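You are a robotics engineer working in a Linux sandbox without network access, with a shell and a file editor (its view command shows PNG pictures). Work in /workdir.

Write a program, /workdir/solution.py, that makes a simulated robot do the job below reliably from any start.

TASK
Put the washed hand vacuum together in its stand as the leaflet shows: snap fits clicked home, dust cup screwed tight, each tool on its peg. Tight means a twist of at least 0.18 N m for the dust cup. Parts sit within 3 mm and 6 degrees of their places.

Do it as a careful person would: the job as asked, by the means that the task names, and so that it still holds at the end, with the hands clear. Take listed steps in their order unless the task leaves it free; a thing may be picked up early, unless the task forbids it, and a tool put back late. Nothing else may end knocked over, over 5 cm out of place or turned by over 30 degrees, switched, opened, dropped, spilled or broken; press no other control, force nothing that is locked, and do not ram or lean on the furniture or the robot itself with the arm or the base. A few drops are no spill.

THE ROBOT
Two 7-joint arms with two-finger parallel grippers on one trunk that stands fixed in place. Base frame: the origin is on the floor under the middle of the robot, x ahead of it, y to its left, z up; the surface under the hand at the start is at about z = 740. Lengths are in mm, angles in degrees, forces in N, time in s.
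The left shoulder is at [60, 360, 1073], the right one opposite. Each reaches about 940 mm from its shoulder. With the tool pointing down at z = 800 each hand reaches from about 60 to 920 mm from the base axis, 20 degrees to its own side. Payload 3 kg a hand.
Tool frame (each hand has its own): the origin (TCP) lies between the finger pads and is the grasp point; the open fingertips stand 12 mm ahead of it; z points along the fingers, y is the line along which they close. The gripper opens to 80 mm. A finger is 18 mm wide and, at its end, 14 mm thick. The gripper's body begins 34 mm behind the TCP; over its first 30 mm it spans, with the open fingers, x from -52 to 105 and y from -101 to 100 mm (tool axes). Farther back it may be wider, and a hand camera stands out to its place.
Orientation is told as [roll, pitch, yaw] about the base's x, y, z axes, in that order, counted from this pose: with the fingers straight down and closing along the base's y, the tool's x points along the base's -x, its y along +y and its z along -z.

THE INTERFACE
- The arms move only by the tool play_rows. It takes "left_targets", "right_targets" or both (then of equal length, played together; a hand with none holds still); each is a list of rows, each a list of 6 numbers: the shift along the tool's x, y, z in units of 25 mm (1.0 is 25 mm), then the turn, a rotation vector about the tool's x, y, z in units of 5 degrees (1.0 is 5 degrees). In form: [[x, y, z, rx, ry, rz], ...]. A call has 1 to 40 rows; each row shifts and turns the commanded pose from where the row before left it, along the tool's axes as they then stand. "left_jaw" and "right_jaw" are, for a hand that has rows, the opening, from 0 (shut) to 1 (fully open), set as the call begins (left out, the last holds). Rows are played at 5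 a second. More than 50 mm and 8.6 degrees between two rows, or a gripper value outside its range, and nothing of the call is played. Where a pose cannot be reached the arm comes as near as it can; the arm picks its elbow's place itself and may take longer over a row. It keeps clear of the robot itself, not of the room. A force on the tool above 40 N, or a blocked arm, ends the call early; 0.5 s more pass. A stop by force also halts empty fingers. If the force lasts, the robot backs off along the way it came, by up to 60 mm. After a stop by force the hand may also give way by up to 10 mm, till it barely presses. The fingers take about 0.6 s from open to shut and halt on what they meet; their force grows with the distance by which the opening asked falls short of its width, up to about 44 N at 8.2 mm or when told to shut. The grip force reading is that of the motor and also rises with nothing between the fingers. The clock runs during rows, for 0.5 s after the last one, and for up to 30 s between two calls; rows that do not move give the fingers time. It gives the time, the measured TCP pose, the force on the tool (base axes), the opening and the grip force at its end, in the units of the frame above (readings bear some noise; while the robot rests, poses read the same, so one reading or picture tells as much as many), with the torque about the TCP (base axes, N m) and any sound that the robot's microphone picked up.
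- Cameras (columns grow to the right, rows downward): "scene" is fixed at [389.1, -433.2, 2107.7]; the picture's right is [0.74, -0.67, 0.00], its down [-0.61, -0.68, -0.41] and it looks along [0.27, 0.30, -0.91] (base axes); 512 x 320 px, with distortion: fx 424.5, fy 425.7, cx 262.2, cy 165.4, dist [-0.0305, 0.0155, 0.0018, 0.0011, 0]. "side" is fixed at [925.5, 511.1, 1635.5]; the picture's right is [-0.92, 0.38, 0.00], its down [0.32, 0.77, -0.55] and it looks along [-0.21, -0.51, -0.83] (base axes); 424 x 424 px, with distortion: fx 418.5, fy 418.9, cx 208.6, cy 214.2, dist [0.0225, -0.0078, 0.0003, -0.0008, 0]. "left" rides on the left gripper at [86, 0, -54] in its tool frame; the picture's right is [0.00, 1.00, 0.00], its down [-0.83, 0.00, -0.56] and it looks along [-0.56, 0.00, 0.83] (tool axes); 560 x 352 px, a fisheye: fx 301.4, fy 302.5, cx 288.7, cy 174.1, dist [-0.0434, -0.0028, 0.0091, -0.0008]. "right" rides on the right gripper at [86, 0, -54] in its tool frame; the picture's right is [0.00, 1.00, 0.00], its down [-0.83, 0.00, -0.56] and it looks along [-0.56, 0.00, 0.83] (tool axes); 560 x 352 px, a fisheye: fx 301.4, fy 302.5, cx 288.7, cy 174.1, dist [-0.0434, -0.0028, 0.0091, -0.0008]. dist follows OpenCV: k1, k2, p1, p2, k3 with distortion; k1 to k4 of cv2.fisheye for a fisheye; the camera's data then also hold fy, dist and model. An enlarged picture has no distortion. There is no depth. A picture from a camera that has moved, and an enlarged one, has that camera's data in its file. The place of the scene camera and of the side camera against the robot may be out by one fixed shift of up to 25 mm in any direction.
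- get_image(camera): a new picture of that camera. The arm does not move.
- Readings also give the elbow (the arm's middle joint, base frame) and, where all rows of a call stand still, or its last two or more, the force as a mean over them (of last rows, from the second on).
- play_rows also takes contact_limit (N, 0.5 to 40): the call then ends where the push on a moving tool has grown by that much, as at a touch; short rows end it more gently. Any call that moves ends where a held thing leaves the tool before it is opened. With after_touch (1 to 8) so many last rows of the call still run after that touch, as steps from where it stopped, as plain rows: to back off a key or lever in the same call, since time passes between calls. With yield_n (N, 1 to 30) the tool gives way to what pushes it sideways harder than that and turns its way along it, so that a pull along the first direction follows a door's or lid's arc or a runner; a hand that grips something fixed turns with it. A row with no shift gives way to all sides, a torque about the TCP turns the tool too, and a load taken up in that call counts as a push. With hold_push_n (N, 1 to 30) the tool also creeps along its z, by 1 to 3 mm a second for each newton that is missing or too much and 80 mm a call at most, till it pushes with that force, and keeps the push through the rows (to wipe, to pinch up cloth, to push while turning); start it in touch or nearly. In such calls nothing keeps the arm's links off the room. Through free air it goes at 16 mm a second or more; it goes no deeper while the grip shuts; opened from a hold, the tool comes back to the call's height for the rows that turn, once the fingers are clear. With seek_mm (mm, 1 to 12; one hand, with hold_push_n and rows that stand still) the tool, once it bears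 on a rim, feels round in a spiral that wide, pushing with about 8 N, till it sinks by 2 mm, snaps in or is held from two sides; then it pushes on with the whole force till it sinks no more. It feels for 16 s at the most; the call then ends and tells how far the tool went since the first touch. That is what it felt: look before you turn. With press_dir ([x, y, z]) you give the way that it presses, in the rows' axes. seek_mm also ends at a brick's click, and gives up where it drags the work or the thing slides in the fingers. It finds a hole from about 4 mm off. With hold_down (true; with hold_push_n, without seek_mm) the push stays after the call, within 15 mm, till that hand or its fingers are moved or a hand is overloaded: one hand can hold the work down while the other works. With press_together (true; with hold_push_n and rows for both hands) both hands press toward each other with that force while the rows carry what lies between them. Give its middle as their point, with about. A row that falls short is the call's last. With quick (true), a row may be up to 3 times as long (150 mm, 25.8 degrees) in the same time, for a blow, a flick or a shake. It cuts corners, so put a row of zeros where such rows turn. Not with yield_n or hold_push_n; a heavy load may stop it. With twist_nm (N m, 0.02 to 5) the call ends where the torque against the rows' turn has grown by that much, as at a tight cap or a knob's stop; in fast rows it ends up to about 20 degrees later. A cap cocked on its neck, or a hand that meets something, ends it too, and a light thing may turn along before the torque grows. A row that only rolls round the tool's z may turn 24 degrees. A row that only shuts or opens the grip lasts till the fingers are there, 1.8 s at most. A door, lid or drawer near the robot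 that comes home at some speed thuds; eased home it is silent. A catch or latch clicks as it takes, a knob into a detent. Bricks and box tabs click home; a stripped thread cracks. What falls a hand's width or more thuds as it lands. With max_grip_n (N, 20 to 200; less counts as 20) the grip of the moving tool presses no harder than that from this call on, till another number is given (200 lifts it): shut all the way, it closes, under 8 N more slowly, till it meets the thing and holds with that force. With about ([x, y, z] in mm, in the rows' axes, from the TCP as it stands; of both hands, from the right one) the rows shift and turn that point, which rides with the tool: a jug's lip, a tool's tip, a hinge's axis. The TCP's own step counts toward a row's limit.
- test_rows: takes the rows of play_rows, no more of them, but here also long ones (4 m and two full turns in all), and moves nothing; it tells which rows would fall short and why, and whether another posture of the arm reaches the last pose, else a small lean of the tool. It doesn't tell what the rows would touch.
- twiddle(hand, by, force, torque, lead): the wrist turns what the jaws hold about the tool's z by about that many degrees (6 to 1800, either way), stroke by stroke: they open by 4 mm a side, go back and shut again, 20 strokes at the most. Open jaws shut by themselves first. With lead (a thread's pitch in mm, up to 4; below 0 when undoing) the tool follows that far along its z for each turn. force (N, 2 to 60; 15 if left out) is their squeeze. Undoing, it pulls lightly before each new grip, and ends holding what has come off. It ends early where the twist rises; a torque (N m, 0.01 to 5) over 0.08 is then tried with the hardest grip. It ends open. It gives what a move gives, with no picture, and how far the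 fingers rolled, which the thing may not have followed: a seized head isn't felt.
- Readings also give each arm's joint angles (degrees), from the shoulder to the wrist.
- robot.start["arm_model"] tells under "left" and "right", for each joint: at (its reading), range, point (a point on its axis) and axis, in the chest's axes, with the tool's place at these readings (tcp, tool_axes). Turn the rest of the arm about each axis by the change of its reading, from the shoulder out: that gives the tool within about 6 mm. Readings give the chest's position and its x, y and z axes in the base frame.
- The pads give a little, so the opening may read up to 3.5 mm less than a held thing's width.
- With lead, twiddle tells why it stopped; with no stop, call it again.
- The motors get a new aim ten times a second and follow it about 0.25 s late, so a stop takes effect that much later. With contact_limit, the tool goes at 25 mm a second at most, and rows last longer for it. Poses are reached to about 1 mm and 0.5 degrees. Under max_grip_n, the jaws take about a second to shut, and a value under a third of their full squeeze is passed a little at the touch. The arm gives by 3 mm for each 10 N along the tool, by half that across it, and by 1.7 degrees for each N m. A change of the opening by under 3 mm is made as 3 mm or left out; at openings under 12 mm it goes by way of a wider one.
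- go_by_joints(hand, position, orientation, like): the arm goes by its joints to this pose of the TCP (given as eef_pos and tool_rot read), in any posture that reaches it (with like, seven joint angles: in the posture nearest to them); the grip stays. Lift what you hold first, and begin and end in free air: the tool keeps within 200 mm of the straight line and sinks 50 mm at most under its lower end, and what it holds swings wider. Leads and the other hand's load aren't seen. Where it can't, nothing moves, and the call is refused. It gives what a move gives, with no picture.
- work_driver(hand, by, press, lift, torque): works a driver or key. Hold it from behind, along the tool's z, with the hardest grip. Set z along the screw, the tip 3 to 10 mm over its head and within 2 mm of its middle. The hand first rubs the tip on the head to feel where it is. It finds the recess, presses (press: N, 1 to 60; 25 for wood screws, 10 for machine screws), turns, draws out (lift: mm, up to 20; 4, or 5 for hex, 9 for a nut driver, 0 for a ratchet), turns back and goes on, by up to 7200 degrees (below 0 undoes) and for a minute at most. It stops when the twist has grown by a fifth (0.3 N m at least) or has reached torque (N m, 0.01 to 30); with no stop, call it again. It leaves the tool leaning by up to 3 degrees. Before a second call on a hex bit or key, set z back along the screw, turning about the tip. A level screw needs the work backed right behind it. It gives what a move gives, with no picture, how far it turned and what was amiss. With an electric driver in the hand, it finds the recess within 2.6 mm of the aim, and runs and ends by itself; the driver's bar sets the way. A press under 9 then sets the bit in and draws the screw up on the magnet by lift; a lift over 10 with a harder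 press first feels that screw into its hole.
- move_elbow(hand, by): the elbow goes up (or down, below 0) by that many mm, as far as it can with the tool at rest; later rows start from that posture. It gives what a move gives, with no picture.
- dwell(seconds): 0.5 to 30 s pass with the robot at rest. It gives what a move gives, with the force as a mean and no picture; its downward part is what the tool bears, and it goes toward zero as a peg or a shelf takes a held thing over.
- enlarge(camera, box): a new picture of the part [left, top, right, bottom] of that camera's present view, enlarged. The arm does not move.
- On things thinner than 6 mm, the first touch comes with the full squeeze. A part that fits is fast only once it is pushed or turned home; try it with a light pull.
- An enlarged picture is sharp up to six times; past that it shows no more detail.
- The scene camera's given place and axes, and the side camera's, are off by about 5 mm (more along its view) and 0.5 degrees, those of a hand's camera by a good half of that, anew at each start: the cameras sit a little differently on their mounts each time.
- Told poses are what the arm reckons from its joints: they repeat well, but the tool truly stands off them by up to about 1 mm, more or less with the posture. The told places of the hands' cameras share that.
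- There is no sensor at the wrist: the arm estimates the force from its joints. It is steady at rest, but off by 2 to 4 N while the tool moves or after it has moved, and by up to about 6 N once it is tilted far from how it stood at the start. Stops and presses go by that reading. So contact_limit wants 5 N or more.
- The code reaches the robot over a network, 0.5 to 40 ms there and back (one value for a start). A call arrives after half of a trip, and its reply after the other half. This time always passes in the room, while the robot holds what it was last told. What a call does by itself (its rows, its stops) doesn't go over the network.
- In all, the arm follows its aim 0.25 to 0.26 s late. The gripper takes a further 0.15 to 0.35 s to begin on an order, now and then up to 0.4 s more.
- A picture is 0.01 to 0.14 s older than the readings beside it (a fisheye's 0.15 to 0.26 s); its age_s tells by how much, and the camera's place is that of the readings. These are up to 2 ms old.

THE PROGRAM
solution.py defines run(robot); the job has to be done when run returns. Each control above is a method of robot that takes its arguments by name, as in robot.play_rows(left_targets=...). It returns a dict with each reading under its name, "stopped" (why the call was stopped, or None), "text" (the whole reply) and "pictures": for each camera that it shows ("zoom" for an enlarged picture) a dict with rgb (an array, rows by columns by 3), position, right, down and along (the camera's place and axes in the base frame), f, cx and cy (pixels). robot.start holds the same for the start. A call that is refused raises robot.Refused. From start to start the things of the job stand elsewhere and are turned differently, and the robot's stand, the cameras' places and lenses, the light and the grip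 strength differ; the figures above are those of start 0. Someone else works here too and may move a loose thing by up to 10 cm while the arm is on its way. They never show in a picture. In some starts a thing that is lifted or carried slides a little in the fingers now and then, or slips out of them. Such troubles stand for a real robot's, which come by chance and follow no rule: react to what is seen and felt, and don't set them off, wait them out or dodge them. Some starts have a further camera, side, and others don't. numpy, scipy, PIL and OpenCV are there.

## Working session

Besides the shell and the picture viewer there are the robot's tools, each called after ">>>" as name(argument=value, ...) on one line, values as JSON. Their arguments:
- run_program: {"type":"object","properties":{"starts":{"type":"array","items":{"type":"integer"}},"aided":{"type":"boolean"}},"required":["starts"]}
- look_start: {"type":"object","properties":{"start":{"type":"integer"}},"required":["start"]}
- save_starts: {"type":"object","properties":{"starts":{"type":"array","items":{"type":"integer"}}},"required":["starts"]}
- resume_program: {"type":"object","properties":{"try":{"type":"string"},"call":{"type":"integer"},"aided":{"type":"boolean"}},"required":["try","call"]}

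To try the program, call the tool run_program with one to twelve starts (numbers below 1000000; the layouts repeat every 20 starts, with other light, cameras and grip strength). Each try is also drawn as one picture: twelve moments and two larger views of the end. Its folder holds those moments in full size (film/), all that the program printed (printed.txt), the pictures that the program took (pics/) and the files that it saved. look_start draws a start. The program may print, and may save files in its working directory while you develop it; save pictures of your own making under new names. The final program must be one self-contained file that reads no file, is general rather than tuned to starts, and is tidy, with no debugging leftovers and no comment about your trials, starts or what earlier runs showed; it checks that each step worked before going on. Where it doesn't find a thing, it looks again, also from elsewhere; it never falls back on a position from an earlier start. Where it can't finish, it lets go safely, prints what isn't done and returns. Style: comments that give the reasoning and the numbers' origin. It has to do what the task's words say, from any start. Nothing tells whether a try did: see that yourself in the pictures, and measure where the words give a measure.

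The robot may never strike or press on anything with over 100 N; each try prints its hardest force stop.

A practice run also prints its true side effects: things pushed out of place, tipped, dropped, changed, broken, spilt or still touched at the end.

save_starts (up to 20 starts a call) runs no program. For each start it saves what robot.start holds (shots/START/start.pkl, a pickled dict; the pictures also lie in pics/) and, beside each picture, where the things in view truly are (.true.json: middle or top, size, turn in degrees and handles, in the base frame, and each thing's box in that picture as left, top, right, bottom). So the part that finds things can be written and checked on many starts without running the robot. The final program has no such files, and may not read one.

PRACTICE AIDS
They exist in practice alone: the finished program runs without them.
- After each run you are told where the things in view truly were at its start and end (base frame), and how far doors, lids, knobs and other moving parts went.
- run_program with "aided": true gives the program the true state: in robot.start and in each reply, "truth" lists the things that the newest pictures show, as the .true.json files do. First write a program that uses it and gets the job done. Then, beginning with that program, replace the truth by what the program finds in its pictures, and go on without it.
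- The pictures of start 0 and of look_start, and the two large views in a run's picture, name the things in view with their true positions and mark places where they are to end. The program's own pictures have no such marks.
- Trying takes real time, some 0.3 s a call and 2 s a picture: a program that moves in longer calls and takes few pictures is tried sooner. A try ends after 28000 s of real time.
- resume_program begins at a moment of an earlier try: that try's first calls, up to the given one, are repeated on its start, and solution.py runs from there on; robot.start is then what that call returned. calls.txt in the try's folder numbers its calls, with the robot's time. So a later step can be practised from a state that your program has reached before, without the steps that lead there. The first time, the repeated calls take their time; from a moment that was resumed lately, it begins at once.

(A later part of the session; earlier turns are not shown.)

```bash
cd /workdir && cat src/70_planner.py src/50_arm.py
```

```text
# ======================================================================================
# Planning grasps and paths
# ======================================================================================

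# T: the tool in the part's frame. width: of the part between the pads.
Grasp = namedtuple("Grasp", "cost T width")
# Where a hand takes or leaves a part: the part's pose, how far above it the hand arrives, and in what posture.
Station = namedtuple("Station", "cost part rise posture room")
Move = namedtuple("Move", "cost arm grasp source target")

EASY_POSTURE = np.array([0, 25, 0, 100, 0, 55, 0.0])        # elbow up, hand down over the table
# Starts for the search of postures: the forearm rolled either way, the hand rolled either way.
SEEDS = np.array([EASY_POSTURE + (0, 0, 0, 0, forearm, 0, hand) for forearm in (0, -115, 115) for hand in (-135, -30, 70)])
STROKE = 90             # degrees that the cup is turned with one grip; a longer stroke would magnify a miss of its axis
RING_DROP = 10.0        # the ring is let go this far up the neck, where the fingertips are still above the motor's body


def grasp_at(name, height, lean, closing=0):
    """Pinches the part at that height, the hand leaning from its axis; above zero, the camera is the upper side."""
    T = shift(0, 0, height) @ turn(Z, closing) @ turn(Y, lean) @ DOWN @ shift(0, 0, -PAD)
    x, y, z = apply(inverse(T), SHAPES[name].edge_at).T
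    return Grasp(0.5 * (abs(lean) / 45) ** 1.5, T, 2 * np.abs(y[(np.abs(x) < 9) & (z > -6.5) & (z < 12)]).max(initial=0))


@functools.lru_cache(maxsize=None)
def grasps_for(name):
    """The grasps that suit a part, cheapest first: straight from above is best."""
    grasps = []
    for rank, pinch in enumerate(PARTS[name].pinches):
        height, *closing = np.atleast_1d(pinch)
        width = grasp_at(name, height, 0, *closing).width
        for lean in (0, -10, 10) if name == "ring" else range(-90, 91, 10):
            # A leaning pad reaches lower with its corner, so it is lifted till it is off any shoulder there.
            lifted = (grasp_at(name, height + lift, lean, *closing) for lift in range(7))
            grasp = next((g for g in lifted if g.width < width + 1.5), grasp_at(name, height, lean, *closing))
            palm = box_balls(BODY_BOXES[:1], 6, 4)
            if SHAPES[name].distance(apply(grasp.T, palm[:, :3])).min() > 4:
                grasps.append(grasp._replace(cost=grasp.cost + (2.0 if name == "ring" else 0.2) * rank))
    return sorted(grasps, key=lambda grasp: grasp.cost)


def posture_cost(chain, joints):
    """Postures near a joint's limit, or with the arm stretched, leave no room for corrections."""
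    spare = np.minimum(joints - chain.low, chain.high - joints)
    return (np.sum(np.maximum(1 - spare / 25, 0) ** 2, 1) + np.maximum((60 - joints[:, 3]) / 22, 0) ** 2
            + 0.1 * np.sum(((joints - EASY_POSTURE) / 90) ** 2, 1))


def postures_for(chain, goals, seeds=SEEDS):
    """The best posture for each goal, and its cost (infinite if out of reach)."""
    joints, reached = chain.solve(np.repeat(goals, len(seeds), 0), np.tile(seeds, (len(goals), 1)), 25, margin=8)
    cost = np.where(reached & (joints[:, 3] > 35), posture_cost(chain, joints), np.inf).reshape(len(goals), -1)
    return joints.reshape(len(goals), -1, 7)[np.arange(len(goals)), cost.argmin(1)], cost.min(1)


class Planner:
    RISES = np.array([0, 12, 28, 48, 72, 100, 130, 165, 200])       # heights at which the way down is checked

    def __init__(self, bench, arms):
        self.bench, self.arms = bench, arms
        self.failed = []        # grasps that have led to trouble: others are tried before them

    def stations(self, name, parts, grasp, opening, least_rise=0, arms=None, steepest=95, skip=None):
        """Of these poses of a part, the best for each arm to come straight down on with this grasp.

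        Gives a dict from arm to Station, without the arms that can't do it.
        """
        tools = parts @ grasp.T
        tilt = np.degrees(np.arccos(np.clip(-tools[:, 2, 2], -1, 1)))
        hand, skip = hand_balls(round(opening)), skip or (name,)
        balls = placed(hand, tools)
        fits = tilt <= steepest
        if fits.any():
            fits[fits] = self.bench.clearance(balls[fits], skip) > 0
        if not fits.any():
            return {}
        parts, tools, tilt, balls = parts[fits], tools[fits], tilt[fits], balls[fits]
        room = np.array([self.bench.clearance(balls + (0, 0, rise, 0), skip) for rise in self.RISES])
        lowest = np.minimum((balls[..., 2] - balls[..., 3]).min(1), Thing(name, parts[0]).foot)
        # The hand arrives above all loose parts, and with room to spare for the swing of a move by the joints.
        free = (lowest + self.RISES[:, None] > OVERHEAD) & (self.RISES[:, None] >= least_rise) & (room > 12)
        level = free.argmax(0)
        room = np.where(free.any(0), np.minimum.accumulate(room)[level, np.arange(len(level))], -1)
        cost = 2 * np.maximum(1 - room / 8, 0) ** 2 + 0.3 * (tilt / 45) ** 2 + np.where(room > 0, 0, np.inf)
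        hovers = tools.copy()
        hovers[:, 2, 3] += self.RISES[level]
        best = {}
        for arm in arms or self.arms:
            low, strain = postures_for(arm.chain, tools)
            high, reached = arm.chain.solve(hovers, low, margin=8)
            links = np.concatenate([arm.chain.link_balls(low), arm.chain.link_balls(high)], 1)
            good = reached & (np.abs(high - low).max(1) < 45) & (high[:, 3] > 35) & (self.bench.clearance(links) > 0)
            total = np.where(good, cost + (strain + posture_cost(arm.chain, high)) / 2, np.inf)
            k = total.argmin()
            if total[k] < np.inf:
                best[arm] = Station(total[k], parts[k], self.RISES[level[k]], high[k], room[k])
        return best

    @staticmethod
    def alike(name, T, any_heading=False):
        """The poses of a part that can't be told from T (or, for a free place, any heading)."""
        degrees = np.arange(0, 360, 15 if SHAPES[name].round or any_heading else 180)
        if SHAPES[name].round and abs(T[2, 2]) < 0.7:       # a lying part can be taken from above only
            degrees = heading(T[2]) + np.add.outer((0, 180), (0, -4, 4, -8, 8, -14, 14, -22, 22)).ravel()
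        poses = np.array([T @ turn(Z, d) for d in degrees])
        if name in SOFT and T[2, 2] < 0.5:
            poses = np.concatenate([poses, poses @ about(turn(X, 180), SHAPES[name].middle)])
        return poses

    def move(self, name, source, target, to_seat, worst=np.inf):
        """The cheapest way for one hand to take the part at `source` and leave it at `target`, or None."""
        best = None
        sources, targets = self.alike(name, source), self.alike(name, target, not to_seat)
        for grasp in grasps_for(name):
            if grasp.cost + 0.5 > min(worst, best.cost if best else np.inf):
                break
            takes = self.stations(name, sources, grasp, grasp.width + 10, 48, steepest=72)
            leaves = takes and self.stations(name, targets, grasp, grasp.width + 7,
                                             PARTS[name].travel + 22 if to_seat else 28, list(takes))
            for arm, leave in leaves.items():
                cost = grasp.cost + takes[arm].cost + leave.cost + 0.7 * sum(grasp is g for g in self.failed)
                if cost < min(worst, best.cost if best else np.inf):
                    best = Move(cost, arm, grasp, takes[arm], leave)
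        return best

    def release_pose(self, name):
        return raised(self.bench.seat(name), RING_DROP if name == "ring" else 0)

    def first_move(self, name):
        """What to do next to get the part to its seat: (the part to move, the move, whether it ends at the seat)."""
        bench, things = self.bench, self.bench.things
        part, seat = things[name], self.release_pose(name)
        direct = self.move(name, part.T, seat, True)
        # Standing the part somewhere else first is worth it only if the direct move is a poor one.
        limit = direct.cost - 2 if direct else np.inf
        halts = [shift(spot) for spot in bench.free_spots(part, part.shape.radius)[:4]]
        if part.axis[2] < -0.9 and name not in SOFT:        # no hand can turn it over in one go, so it is laid down first
            side = min(part.shape.rests(), key=lambda rest: abs(rest[2, 2]))
            halts = [shift(spot) @ turn(Z, degrees) @ side
                     for spot in bench.free_spots(part, part.shape.bound)[:3] for degrees in range(0, 360, 45)]
        for halt in halts if limit > 2.5 else ():
            onward = self.move(name, halt, seat, True, limit - 1)
            there = onward and self.move(name, part.T, halt, False, limit - onward.cost)
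            if there:
                return name, there, False
        if direct:
            return name, direct, True
        # Perhaps a neighbour is in the way: the nearest that can be moved is set aside, well clear of the vacuum.
        for other in sorted(bench.loose(), key=lambda n: things[n].distance(part.skin).min()):
            if other not in (name, "ring") and things[other].distance(part.skin).min() < 70:
                spots = [spot for spot in bench.free_spots(things[other], things[other].shape.radius)
                         if np.linalg.norm(spot - part.centre) > 130]
                spots.sort(key=lambda spot: np.linalg.norm(spot - bench.seat("battery")[:3, 3]) < 200)
                for spot in spots[:8]:
                    aside = self.move(other, things[other].T, shift(spot), False)
                    if aside:
                        return other, aside, False
        raise Trouble(f"no hand can get at the {name}")

    def viewpoint(self, thing, end_on=False):
        """From where a hand's camera has a near, free, new view of a thing, or of one of its ends: (arm, pose, posture)."""
        others, back = self.bench.others(thing), inverse(thing.T)
        # The hand points down and stands back, so that the thing is seen 35 degrees from the vertical, past the fingers.
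        tools = np.array([shift(*thing.centre[:2], z) @ turn(Z, yaw) @ DOWN
                          @ shift(0.7 * (z - CAMERA[2] - thing.centre[2]) - CAMERA[0], 0, 0)
                          for z in max(thing.skin[:, 2].max() + 50, 920) + np.array([0, 55, 110]) for yaw in range(0, 360, 20)])
        tools = tools[self.bench.clearance(placed(hand_balls(80), tools)) > 15]
        cost = []
        for eye in tools[:, :3, :3] @ CAMERA + tools[:, :3, 3]:
            points = apply(thing.T, thing.shape.skin[thing.shape.skin_seen_from(apply(back, eye))[:60]])
            hidden = np.any([np.zeros(len(points)), *(o.shape.blocks(*(apply(inverse(o.T), p) for p in (points, eye)))
                                                      for o in others)], 0).mean()
            stale = sum(max(1 - np.linalg.norm(eye - used) / 120, 0) for name, used in self.bench.used_eyes if name == thing.name)
            cost.append(8 * hidden + 2 * stale + np.linalg.norm(eye - thing.centre) / 100
                        - 8 * end_on * abs(unit(eye - thing.centre) @ thing.axis))
        choices = []
        for arm in self.arms if len(tools) else ():
            postures, strain = postures_for(arm.chain, tools, SEEDS[:3])
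            total = np.where(self.bench.clearance(arm.chain.link_balls(postures)) > 0, strain + cost, np.inf) \
                + np.linalg.norm(arm.T[:3, 3] - thing.centre) / 300
            choices.append((total.min(), arm, tools[total.argmin()], postures[total.argmin()]))
        if not any(choice[0] < np.inf for choice in choices):
            raise Trouble(f"no camera can get near the {thing.name}")
        return min(choices, key=lambda choice: choice[0])[1:]

    def screwing(self):
        """Who holds the motor from the side and who turns the cup from above: (arm, grasp, station) for each."""
        hold, twist = grasp_at("motor", 14, 86), grasp_at("cup", 50, 0)
        motors, cups = (self.alike(name, self.bench.things[name].T) for name in ("motor", "cup"))
        plans = []
        for holder, turner in itertools.permutations(self.arms):
            # The turner's stroke begins at one heading of the cup and ends some headings before it.
            tools = cups @ twist.T
            first, first_cost = postures_for(turner.chain, tools, SEEDS[:3])
            ends = np.roll(tools, STROKE // 15, 0)
            last, reached = turner.chain.solve(ends, first + STROKE * np.eye(7)[6] * (turner.chain.axis[6] @ turner.chain.tool[:3, 2]))
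            strain = np.where(reached, first_cost + posture_cost(turner.chain, last), np.inf)
            k = strain.argmin()
            turning = strain[k] < np.inf and self.stations("cup", cups[k:k + 1], twist, twist.width + 8, 48, [turner]).get(turner)
            if not turning:
                continue
            swept = np.concatenate([*turner.chain.link_balls(np.array([first[k], last[k], turning.posture])),
                                    *placed(WRIST_BALLS, tools[k:k + 1])])
            for motor in motors:
                holding = self.stations("motor", motor[None], hold, hold.width + 12, 48, [holder], skip=("motor", "ring")).get(holder)
                if holding:
                    low, _ = holder.chain.solve((motor @ hold.T)[None], holding.posture)
                    room = gaps(holder.chain.link_balls(low)[0], swept).min()
                    if room > 0:
                        plans.append((holding.cost + strain[k] / 2 + max(1 - room / 60, 0),
                                      (holder, hold, holding), (turner, twist, turning)))
        if not plans:
            raise Trouble("the two hands can't both get at the vacuum")
        return min(plans, key=lambda plan: plan[0])[1:]

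    def path(self, arm, goal, posture):
        """Postures to pass on a free way to the goal: straight in the joints if that is clear, else round about."""
        start, balls = arm.joints, arm.balls()
        other = next(a for a in self.arms if a is not arm)
        beside = np.concatenate([other.chain.link_balls(other.joints[None])[0], placed(other.balls()[::12], other.T[None])[0]])

        def clear(a, b):
            joints = np.linspace(a, b, math.ceil(np.abs(b - a).max() / 2.5) + 2)
            tools = arm.chain.forward(joints)[0]
            hand, links = placed(balls, tools), arm.chain.link_balls(joints)
            both = np.concatenate([hand[:, ::12], links], 1)
            room = np.min([self.bench.clearance(np.concatenate([hand, links], 1)), gaps(both, beside).min((1, 2)) - 10,
                           (hand[..., 2] - hand[..., 3]).min(1) - OVERHEAD + 15,
                           (hand[..., 0] - hand[..., 3]).min(1) - 230], 0)       # the trunk is behind that
            # The way may be no tighter than its two ends, and keeps 25 mm of room where it is far from both.
            far = [np.linalg.norm(tools[:, :3, 3] - T[:3, 3], axis=1) for T in (arm.T, goal)]
            wanted = np.minimum(25, np.minimum(*(np.minimum(end_room, 10) - 5 + mm / 8
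                                                 for end_room, mm in zip(ends or (room[0], room[-1]), far))))
            return np.all(room > wanted), (room[0], room[-1])

        ends = None
        straight, ends = clear(start, posture)
        if straight:
            return [start, posture]
        ways = [[start, EASY_POSTURE + (0, -25, 0, 15, 0, 10, (start[6] + posture[6]) / 2), posture]]
        for height in (930, 980, 1030, 1080, 1130):
            ups, reached = arm.chain.solve(np.array([raised(T, max(height - T[2, 3], 0)) for T in (arm.T, goal)]),
                                           np.array([start, posture]))
            if reached.all():
                ways += [[start, ups[0], posture], [start, ups[1], posture], [start, *ups, posture],
                         [start, ups[0], ways[0][1], ups[1], posture]]
        random = np.random.default_rng(0)
        ways += [[start, np.clip((start + posture) / 2 + random.normal((0, -15, 0, 0, 0, 0, 0), 25),
                                 arm.chain.low + 10, arm.chain.high - 10), posture] for _ in range(80)]
        for way in sorted(ways, key=lambda way: np.linalg.norm(np.diff(way, axis=0) * (2, 2, 2, 2, 1, 1, 0.5), axis=1).sum()):
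            if all(clear(a, b)[0] for a, b in zip(way, way[1:])):
                return way
        raise Trouble(f"no free way for the {arm.side} arm")


# ======================================================================================
# Driving the arms
# ======================================================================================

class Trouble(Exception):
    """A step didn't go as it should. The job then looks round afresh and tries again."""


class Link:
    """The line to the robot. It keeps the latest readings and all that the microphone has heard."""

    def __init__(self, robot):
        self.robot, self.readings, self.sounds = robot, robot.start, []

    def call(self, control, **arguments):
        try:
            reply = getattr(self.robot, control)(**{key: value for key, value in arguments.items() if value is not None})
        except self.robot.Refused as refusal:
            raise Trouble(f"{control} was refused: {refusal}") from None
        if "left_eef_pos" in reply:
            self.readings = reply
        for line in reply["text"].splitlines():
            if line.startswith("heard:"):
                self.sounds += line[6:].replace(",", " ").split()
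        return reply


class Arm:
    STILL = [0.0] * 6

    def __init__(self, link, side):
        start = link.robot.start
        self.link, self.side, self.outward = link, side, 1 if side == "left" else -1
        self.chain = Chain(start["arm_model"][side], pose(np.transpose(start["chest axes"]), start["chest position"]),
                           self.outward)
        self.aim = self.T       # the pose last commanded
        self.mount = Mount()
        self.first_view = View(start["pictures"][side], self.mount, self.T, self.opening)
        self.held, self.grip, self.held_width = None, None, None      # the part's name, its pose in the tool, its width

    def reading(self, name):
        return np.array(self.link.readings[f"{self.side}_{name}"], float)

    @property
    def T(self):
        return pose(Rotation.from_euler("xyz", self.reading("tool_rot"), degrees=True).as_matrix(),
                    self.reading("eef_pos")) @ DOWN

    @property
    def joints(self):
        return self.reading("joint angles")

    @property
    def force(self):
        return self.reading("wrist_force")

    @property
    def opening(self):
        return float(self.reading("gripper_width"))

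    @property
    def load(self):
        # The foam goes oval between the pads. Taken for round, it would seem farther off than it is.
        squeeze = np.clip(round(2 * SHAPES["foam"].radius - 0.4 - self.opening), 0, 6) if self.held == "foam" else 0
        return Thing(self.held, self.T @ self.grip, squeeze)

    def balls(self):
        """The hand and what it holds, in the tool frame."""
        balls = hand_balls(round(self.opening))
        if self.held:
            balls = np.concatenate([balls, np.c_[apply(self.grip, SHAPES[self.held].skin[:200]), np.full(200, 3)]])
        return balls

    def play(self, rows, opening=None, **options):
        """Plays rows; gives the reason if they were stopped."""
        if opening is not None:
            options[self.side + "_jaw"] = float(np.clip(opening / 80, 0, 1))
        for k in range(0, len(rows), 40):
            stopped = self.link.call("play_rows", **{self.side + "_targets": rows[k:k + 40]}, **options)["stopped"]
            if stopped:
                return stopped
        return None

    def jaws(self, opening, **options):
        self.play([self.STILL] * 4, opening, **options)

    def line(self, goal, pace=20.0, turn_pace=6.0, **limits):
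        """Moves the aim straight to the goal, `pace` mm a row, and lets the arm settle.

        The joints move in steps that leave the tool some 0.3 mm to either side of its aim. Correcting
        by the readings would only add a second such error, so the rows count from the aim.
        """
        start = self.aim
        mm, degrees = apart(start, goal)
        count = max(1, math.ceil(mm / pace), math.ceil(degrees / turn_pace))
        marks = [between(start, goal, k / count) for k in range(count + 1)]
        steps = [inverse(a) @ b for a, b in zip(marks, marks[1:])]
        rows = [np.r_[T[:3, 3] / 25, np.degrees(rotvec(T[:3, :3])) / 5].tolist() for T in steps]
        stopped = self.play(rows + [self.STILL] * 3, **limits)
        self.aim = goal
        if stopped:     # the aim then lies on the line, as far along as the tool got
            way, got = (np.r_[T[:3, 3] - start[:3, 3], 50 * rotvec(start[:3, :3].T @ T[:3, :3])] for T in (goal, self.T))
            self.aim = between(start, goal, way @ got / (way @ way)) if way @ way > 1 else self.T
        return stopped

    def step(self, *by, **options):
        return self.line(shift(*by) @ self.aim, **options)

    def must_go_on(self, stopped):
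        """Whether a move is to be taken up again after this stop. Soft parts seem to leave the tool when they don't."""
        if stopped and "left the tool" not in stopped:
            raise Trouble(f"the {self.side} arm was {stopped}")
        if self.held and self.opening < self.held_width - 4:
            name, self.held = self.held, None
            raise Trouble(f"the {name} slipped out of the fingers")
        return bool(stopped)

    def reach(self, goal, **options):
        """Goes to the goal in a straight line through free air."""
        for _ in range(4):
            if max(apart(self.aim, goal)) > 0.05 and self.must_go_on(self.line(goal, **options)):
                continue
            if max(apart(self.T, goal)) < 1.3:
                return
            self.aim = self.T       # more than the joints' steps explain: the robot's aim isn't the one reckoned here
        if max(apart(self.T, goal)) > 4:
            raise Trouble(f"the {self.side} arm falls short of its goal")

    def hop(self, goal, posture):
        """Goes to the goal by the joints, ending in about that posture."""
        R = (goal @ DOWN)[:3, :3]
        yaw = math.atan2(R[1, 0], R[0, 0])
        rest = turn(Z, -math.degrees(yaw))[:3, :3] @ R      # taken apart this way, a level tool is no special case
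        angles = np.degrees([math.atan2(-rest[1, 2], rest[1, 1]), math.atan2(-rest[2, 0], rest[0, 0]), yaw])
        for _ in range(3):
            stopped = self.link.call("go_by_joints", hand=self.side, position=goal[:3, 3].tolist(),
                                     orientation=angles.tolist(), like=posture.tolist())["stopped"]
            self.aim = self.T if stopped else goal
            if not self.must_go_on(stopped):
                return

    def look(self, points=None):
        """A picture from this hand's camera: all of it, or enlarged round the given points."""
        if points is None:
            picture = self.link.call("get_image", camera=self.side)["pictures"][self.side]
        else:
            # The camera rides with the tool, so the first picture tells where in the frame a point is.
            uv = self.first_view.pixels(apply(self.first_view.tool @ inverse(self.T), points))
            size = np.array(self.first_view.rgb.shape[1::-1])
            low, high = np.clip(uv.min(0), 0, size), np.clip(uv.max(0), 0, size)
            half = np.clip((high - low).max() / 2 + 15, 45, size[1] // 2 - 1)
            middle = np.clip((low + high) / 2, half, size - half)
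            box = [int(v) for v in (*(middle - half), *(middle + half))]
            picture = self.link.call("enlarge", camera=self.side, box=box)["pictures"]["zoom"]
        return View(picture, self.mount, self.T, self.opening)
```

```bash
cd /workdir && cat src/30_views.py src/35_finder.py
```

```text
# ======================================================================================
# Pictures, and fitting shapes to their edges
# ======================================================================================

SIGHT = 410.0       # farther off, a pixel of a plain view covers well over a millimetre, and the view is slanted
# The share of its edges that a thing must show in an enlarged view. Most parts show 0.55 to 0.9, and chance
# edges give up to 0.35. The soft parts have few and strong edges; the stand has many faint ones.
SEEN = defaultdict(lambda: 0.45, ring=0.55, foam=0.55, stand=0.3)


class Thing:
    def __init__(self, name, T, squeeze=0):
        self.name, self.shape, self.T = name, oval(name, squeeze) if squeeze else SHAPES[name], T

    @property
    def centre(self):
        return apply(self.T, self.shape.middle)

    @property
    def axis(self):
        return self.T[:3, 2]

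    @property
    def skin(self):
        return apply(self.T, self.shape.skin)

    @property
    def foot(self):
        return apply(self.T, self.shape.edge_at)[:, 2].min()

    def distance(self, points):
        return self.shape.distance(apply(inverse(self.T), points))


class Mount:
    """What is learnt about a hand camera."""

    def __init__(self):
        self.T = np.eye(4)      # how far it truly sits off its told place
        self.whites = []        # how the table has looked in its pictures


class View:
    """A picture from a hand camera, with the pose and the opening of that hand."""

    def __init__(self, picture, mount, tool, opening):
        self.picture, self.mount, self.tool, self.opening = picture, mount, tool, opening
        u, _, v = np.linalg.svd(np.c_[picture["right"], picture["down"], picture["along"]])
        self.told = pose(u @ v, picture["position"])
        self.rgb = np.asarray(picture["rgb"])
        self.kept = {}

    @property
    def T(self):
        return self.told @ self.mount.T

    @property
    def eye(self):
        return self.T[:3, 3]

    def pixels(self, points):
        p = self.picture
        x, y, z = np.moveaxis(apply(inverse(self.T).astype(points.dtype), points), -1, 0)
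        if p.get("model") == "fisheye":
            r = np.hypot(x, y) + 1e-6
            theta = np.minimum(np.arctan2(r, z), 1.4)
            k, t2 = [float(v) for v in p["dist"]], theta * theta
            s = theta * (1 + t2 * (k[0] + t2 * (k[1] + t2 * (k[2] + t2 * k[3])))) / r
        else:
            s = 1 / np.maximum(z, 1e-3)
        return np.stack([p["f"] * x * s + p["cx"], p.get("fy", p["f"]) * y * s + p["cy"]], -1)

    def within(self, uv, border=3):
        rows, cols = self.rgb.shape[:2]
        u, v = uv[..., 0], uv[..., 1]
        return (u > border) & (u < cols - 1 - border) & (v > border) & (v < rows - 1 - border)

    def behind_hand(self, points):
        """Which points the hand's own fingers and body hide, with 1.5 mm to spare."""
        back = inverse(self.tool)
        eye = apply(back, self.eye)
        ray = apply(back, points) - eye
        ray[np.abs(ray) < 1e-6] = 1e-6
        hidden = np.zeros(len(points), bool)
        for low, high in np.concatenate([finger_boxes(self.opening), BODY_BOXES[:1]]):
            a, b = (low - 1.5 - eye) / ray, (high + 1.5 - eye) / ray
            enter, leave = np.minimum(a, b).max(1), np.maximum(a, b).min(1)
            hidden |= (enter < leave) & (enter < 1) & (leave > 0)
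        return hidden

    def shows(self, points, others=()):
        seen = self.within(self.pixels(points)) & ~self.behind_hand(points)
        for other in others:
            back = inverse(other.T)
            seen[seen] = ~other.shape.blocks(apply(back, points[seen]), apply(back, self.eye))
        return seen

    def tones(self, blur):
        """The picture on a scale that lifts the dark tones, so that black parts keep their edges."""
        if blur not in self.kept:
            self.kept[blur] = cv2.GaussianBlur(100 * np.log(self.rgb.astype(np.float32) + 40), (0, 0), blur)
        return self.kept[blur]

    def paints(self):
        """For each pixel, how well (0 to 1) it matches each paint."""
        if "paints" not in self.kept:
            red, green, blue = np.moveaxis(np.log(cv2.GaussianBlur(self.rgb.astype(np.float32), (0, 0), 1) + 10), 2, 0)
            cues = np.dstack([(red + green + blue) / 3, red - green, blue - green])
            if self.picture.get("model") == "fisheye":      # an enlarged view may show no table; it goes by the plain ones
                spots = np.dstack(np.meshgrid(*(np.arange(*span, 15.0) for span in WORK_AREA), TABLE_Z)).reshape(-1, 3)
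                u, v = self.pixels(spots[self.shows(spots)]).astype(int).T
                # The table is what isn't wood-coloured, and of that the brighter part.
                table = cues[v, u][cues[v, u, 1] - cues[v, u, 2] < 0.35]
                self.mount.whites.append(np.median(table[table[:, 0] >= np.percentile(table[:, 0], 40)], 0))
                cues -= self.mount.whites[-1]
            else:
                cues -= np.median(self.mount.whites, 0)
            self.kept["paints"] = np.dstack([
                np.exp(-0.5 * np.sum(((cues - np.float32(look)) / np.float32([light, hue, hue])) ** 2, 2))
                for *look, light, hue in PAINTS.values()])
        return self.kept["paints"]

    def edges_near(self, points, tangents, reach):
        """Looks across each model edge, `reach` mm to either side.

        Gives the direction in space in which it looked, and for 31 places along it the offset in mm
        and the strength (0 to 1) of the picture edge there.
        """
        uv = self.pixels(points)
        slopes = np.stack([self.pixels(points + 0.1 * e) - uv for e in np.eye(3)], 1) / 0.1
        along = unit(np.einsum("nk,nkj->nj", tangents, slopes))
        across = along[:, ::-1] * (1, -1)
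        direction = np.einsum("nkj,nj->nk", slopes, across)
        scale = np.maximum(np.linalg.norm(direction, axis=1), 1e-3)         # pixels per mm
        step = max(0.5, reach * np.median(scale) / 15)
        blur = 1.0 if step < 1.4 else 2.0 if step < 2.8 else 4.0
        places = np.arange(-17, 18) * step
        profile = 0
        for aside in (-2.0, 0.0, 2.0):
            at = (uv[:, None] + places[:, None] * across[:, None] + aside * along[:, None]).astype(np.float32)
            profile = profile + cv2.remap(self.tones(blur), at[..., 0], at[..., 1], cv2.INTER_LINEAR,
                                          borderMode=cv2.BORDER_REPLICATE) / 3
        contrast = np.sqrt(np.mean((profile[:, 2:] - profile[:, :-2]) ** 2, 2)) / (2 * step) * 2.5 * math.hypot(blur, 1)
        left, middle, right = contrast[:, :-2], contrast[:, 1:-1], contrast[:, 2:]
        peak = (middle > left) & (middle >= right)
        fine = 0.5 * (left - right) / np.minimum(left + right - 2 * middle, -1e-6)
        offset = (places[2:-2] + np.clip(fine, -0.5, 0.5) * step) / scale[:, None]
        # A step of 8 on this scale is 8 % in brightness: plain to see, and well above the grain.
        return unit(direction), offset, np.where(peak, middle ** 2 / (middle ** 2 + 8.0 ** 2), 0)


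def visible_edges(thing, view, others=()):
    index = thing.shape.edges_seen_from(apply(inverse(thing.T), view.eye))
    others = [o for o in others if o is not thing]
    return index[view.shows(apply(thing.T, thing.shape.edge_at[index]), others)]


def fit(things, views, slack, others=(), reaches=(3.0, 1.5, 0.8), mounts=(), axes=np.eye(3)):
    """Moves the things till their edges lie on those of the pictures.

    slack gives for each thing how far its pose may be out (mm along the three axes, then degrees
    about them). The places of the cameras in `mounts` are fitted too. Returns for each thing the
    share of its visible edge points that found an edge within half of the last reach.
    """
    spread = np.concatenate([np.asarray(s, float) * (1, 1, 1, *[math.radians(1)] * 3) for s in slack]
                            + [MOUNT_SLACK] * len(mounts))
    moved = np.zeros(len(spread))
    found = [0.0] * len(things)
    for reach in reaches:
        blocks = []
        for (k, thing), view in itertools.product(enumerate(things), views):
            if np.linalg.norm(thing.centre - view.eye) > SIGHT + thing.shape.bound:
                continue
            index = visible_edges(thing, view, [*things, *others])
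            if len(index) < 10:
                continue
            points = apply(thing.T, thing.shape.edge_at[index])
            direction, offset, strength = view.edges_near(points, thing.shape.tangent[index] @ thing.T[:3, :3].T, reach)
            slope = np.zeros((len(index), len(spread) // 6, 6))
            slope[:, k] = np.c_[direction @ axes, np.cross(points - thing.centre, direction) @ axes]
            if view.mount in mounts:
                own = view.T[:3, :3]
                slope[:, len(things) + mounts.index(view.mount)] = -np.c_[
                    direction @ own, np.cross(points - view.eye, direction) @ own]
            blocks.append((slope.reshape(len(index), -1) * spread, offset, strength, np.full(len(index), k)))
        if not blocks:
            break
        slope, offset, strength, owner = (np.concatenate(column) for column in zip(*blocks))
        step = np.zeros(len(spread))        # in units of the slack, so that the prior is the identity
        for width in reach * np.array([0.6, 0.5, 0.4, 0.33, 0.27, 0.27]):
            miss = offset - (slope @ step)[:, None]
            vote = strength * np.exp(-0.5 * (miss / width) ** 2)
            share = vote / (vote.sum(1, keepdims=True) + 0.1)
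            # Neighbouring points err together, so each counts as a measurement good to 1 mm only.
            weight = share.sum(1)
            step = np.linalg.solve(slope.T @ (slope * weight[:, None]) + np.eye(len(step)),
                                   slope.T @ np.sum(share * offset, 1) - moved)
        moved += step
        miss = offset - (slope @ step)[:, None]
        hit = np.max(strength * np.exp(-0.5 * (2 * miss / reach) ** 2), 1)
        changes = (step * spread).reshape(-1, 6)
        for k, thing in enumerate(things):
            thing.T = about(nudge((changes[k].reshape(2, 3) @ axes.T).ravel()), thing.centre) @ thing.T
            found[k] = hit[owner == k].mean() if np.any(owner == k) else 0.0
        for mount, change in zip(mounts, changes[len(things):]):
            mount.T = mount.T @ nudge(change)
    return found


def refit(thing, views, slack, others=(), axes=np.eye(3)):
    """Fits one thing with a narrow, a middling and a wide search, and keeps what the pictures bear out best.

    A wide search could lock onto a neighbouring edge although the thing is just where it was thought.
    So the farther a result lies beyond the slack, the more edges it has to show.
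    """
    others, trials = [o for o in others if o is not thing], []
    for scale, reaches in ((1, (1.5, 0.8, 0.8)), (2, (3, 1.5, 0.8, 0.8)), (5, (9, 5, 2.5, 1.3, 0.8))):
        trial = copy.copy(thing)
        share, = fit([trial], views, [scale * np.array(slack)], others, reaches, axes=axes)
        move = np.r_[(trial.centre - thing.centre) @ axes, np.degrees(rotvec(trial.T[:3, :3] @ thing.T[:3, :3].T)) @ axes]
        trials.append((share - 0.006 * np.linalg.norm(move / np.maximum(slack, 0.2)), share, trial.T))
    _, share, thing.T = max(trials, key=lambda trial: trial[0])
    return share
# ======================================================================================
# Finding things anywhere on the table
# ======================================================================================

class Plan:
    """A view redrawn as if its camera looked straight down.

    In such a picture, moving a thing over the table shifts each of its points in proportion, so a
    whole grid of places can be tried at once. Its layers hold the evidence (below zero: against) for
    edges in 8 directions and for each paint; where the view shows nothing they are zero.
    """
    HALF = 420      # mm round the spot under the camera; farther out the view is too slanted

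    def __init__(self, view, step):
        self.view, self.eye, self.cell = view, view.eye, step / 3
        marks = np.arange(-self.HALF, self.HALF, self.cell)
        self.size = len(marks)
        spots = np.stack(np.broadcast_arrays(self.eye[0] + marks[:, None], self.eye[1] + marks, TABLE_Z), -1)
        uv = view.pixels(spots).astype(np.float32)
        shown = view.shows(spots[::3, ::3].reshape(-1, 3)).reshape(spots[::3, ::3].shape[:2])
        shown = cv2.erode(cv2.resize(shown.astype(np.uint8), uv.shape[:2]), np.ones((5, 5)), borderValue=0)
        tones = cv2.remap(view.tones(1.0 if self.cell < 2 else 2.0), uv, None, cv2.INTER_LINEAR)
        dx, dy = np.gradient(tones, axis=(0, 1))
        xx, xy, yy = ((a * b).mean(2) for a, b in ((dx, dx), (dx, dy), (dy, dy)))
        # Strong edges saturate, and a step counts for less where there are steps all round it.
        level = xx + yy + cv2.GaussianBlur(xx + yy, (0, 0), 3) / 2 + 1.5 ** 2
        layers = []
        for direction in np.arange(8) * np.pi / 8:      # of the edge; the step runs across it
            across = (yy - xx) * math.cos(2 * direction) - 2 * xy * math.sin(2 * direction)
            match = np.maximum(across, 0) ** 3 / (xx + yy + 1e-3) ** 2 / level
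            layers.append(1.5 * cv2.GaussianBlur(cv2.dilate(match, np.ones((3, 3))), (0, 0), 0.8) - 0.45)
        paints = cv2.remap(view.paints(), uv, None, cv2.INTER_NEAREST)
        layers += list(np.moveaxis(np.sqrt(paints), 2, 0) - 0.55)
        self.layers = (np.array(layers) * (100 * shown)).astype(np.int8).ravel()

    def evidence(self, shape, T, offsets):
        """How well the shape fits at T, moved by each of the offsets in x (rows) and in y (columns)."""
        edges, skin = shape.sketch(apply(inverse(T), self.eye) - shape.middle)
        sight = apply(T, np.concatenate([shape.edge_at[edges], shape.skin[skin]])) - self.eye
        tangent = shape.tangent[edges] @ T[:3, :3].T
        along = tangent[:, :2] - sight[:len(edges), :2] * (tangent[:, 2] / sight[:len(edges), 2])[:, None]
        layer = np.concatenate([np.round(np.arctan2(along[:, 1], along[:, 0]) * 8 / np.pi).astype(int) % 8,
                                8 + shape.skin_paint[skin]])
        zoom = ((TABLE_Z - self.eye[2]) / self.cell / sight[:, 2])[:, None, None]
        index = np.clip((sight[:, :2, None] + offsets) * zoom + self.HALF / self.cell + 0.5, 0, self.size - 1).astype(np.int32)
        rows = (layer[:, None].astype(np.int32) * self.size + index[:, 0]) * self.size
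        return self.layers.take(rows[:, :, None] + index[:, 1, None, :]).sum(0, dtype=np.int32) / (100 * len(layer))


def surface_under(spots, supports):
    """Height of the table, of a tray's floor or of the stand's plate under these spots."""
    height = np.full(spots.shape[:-1], TABLE_Z, float)
    for support in supports:
        inside = support.distance(np.concatenate([spots[..., :2], np.full((*height.shape, 1), TABLE_Z + 3)], -1)) < 0
        height[inside] = TABLE_Z + FLOORS[support.name]
    return height


def all_headings(shape, rests, step):
    """The rests at headings so close that the thing's ends are never out by much more than `step`."""
    poses = []
    for rest in rests:
        upright = abs(rest[2, 2]) > 0.999
        reach = shape.radius if upright else shape.bound
        count = 1 if upright and shape.round else 2 * math.ceil(math.pi * reach / (2.6 * step))
        poses += [turn(Z, 360 * k / count) @ rest for k in range(count)]
    return poses


def candidates(name, poses, plans, count, supports=(), possible=lambda spots: spots[..., 0] > 0):
    """The likeliest places of a thing, from trying each of the poses on a grid over the table."""
    shape, step = SHAPES[name], 3 * plans[0].cell
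    offsets = step * (np.arange(18) - 8.5)
    found = []
    for x, y in itertools.product(*(np.arange(low + 9 * step, high + 9 * step, 18 * step) for low, high in WORK_AREA)):
        middle = np.array([x, y, TABLE_Z + 30.0])
        near = [p for p in plans if np.hypot(*(middle - p.eye)[:2]) < Plan.HALF - 80
                and p.view.within(p.view.pixels(middle), -30)]
        spots = np.dstack(np.broadcast_arrays(x + offsets[:, None], y + offsets))
        floor = surface_under(spots, supports)
        allowed = possible(np.dstack([spots, floor]))
        levels = [(z, allowed & (floor == z)) for z in np.unique(floor[allowed])]
        if name == "ring":
            levels += [(z + BOSS_SEAT, there) for z, there in levels]
        for (z, there), T in itertools.product(levels if near else (), poses):
            score = sum(p.evidence(shape, shift(x, y, z) @ T, offsets) for p in near) / math.sqrt(len(near)) - 9 * ~there
            best = np.unravel_index(np.argmax(score), score.shape)
            found.append((score[best], Thing(name, shift(*spots[best], z) @ T)))
    kept = []
    for _, thing in sorted(found, key=lambda item: -item[0]):
        if all(np.linalg.norm(thing.centre - k.centre) > 4 * step or apart(thing.T, k.T)[1] > 50 for k in kept):
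            kept.append(thing)
        if len(kept) == count:
            break
    return kept


def best_views(thing, views, count=4):
    """The nearest views that show the thing."""
    showing = [v for v in views if v.shows(thing.skin[:40]).mean() > (0.6 if thing.name in PARTS else 0.2)
               and np.linalg.norm(v.eye - thing.centre) < SIGHT + thing.shape.bound]
    return sorted(showing, key=lambda v: np.linalg.norm(v.eye - thing.centre))[:count]


def colour_match(thing, views, others):
    matches = [np.zeros(1)]
    for view in views:
        index = thing.shape.skin_seen_from(apply(inverse(thing.T), view.eye))[:80]
        index = index[view.shows(apply(thing.T, thing.shape.skin[index]), [o for o in others if o is not thing])]
        u, v = np.round(view.pixels(apply(thing.T, thing.shape.skin[index]))).astype(int).T
        matches.append(np.sqrt(view.paints()[v, u, thing.shape.skin_paint[index]]))
    return np.concatenate(matches).mean()


def plausible(thing, view, others):
    """A factor (0 to 1) on the share of edges that a close view bears out.

    The parts are alike in outline but not in colour: the right one matches by 0.2 even in the hand's
    shadow, a wrong one by about half of that. And a few edges prove nothing.
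    """
    return min(colour_match(thing, [view], others) / 0.2, 1) * min(len(visible_edges(thing, view, others)) / 80, 1)


def wrong_end(thing, view):
    """The filter's two ends differ only in the hole. Tells whether the one in view belies the pose."""
    foot_in_view = apply(inverse(thing.T), view.eye)[2] < thing.shape.middle[2]
    rim = np.array([(math.cos(a), math.sin(a), 0) for a in np.arange(48) * np.pi / 24])
    points = apply(thing.T, 7 * rim + (0, 0, 0 if foot_in_view else thing.shape.height))
    _, offset, strength = view.edges_near(points, np.cross(Z, rim) @ thing.T[:3, :3].T, 1.5)
    hole = np.max(strength * (np.abs(offset) < 1.5), 1).mean() > 0.4      # an open end gives 0.6 or more, a shut one 0.2 at most
    return hole != foot_in_view


def resting_slack(thing, mm):
    """What may be unknown about a thing that rests on something: mostly its place and its heading."""
    if abs(thing.axis[2]) < 0.99:
        return mm, mm, mm ** 2 / 6 + 0.1, 2, 2, 3 * mm       # it may lie across a rim
    return mm, mm, 0.2, 0.1, 0.1, 0.01 if thing.shape.round else 120 * mm / max(thing.shape.radius, 20)
```

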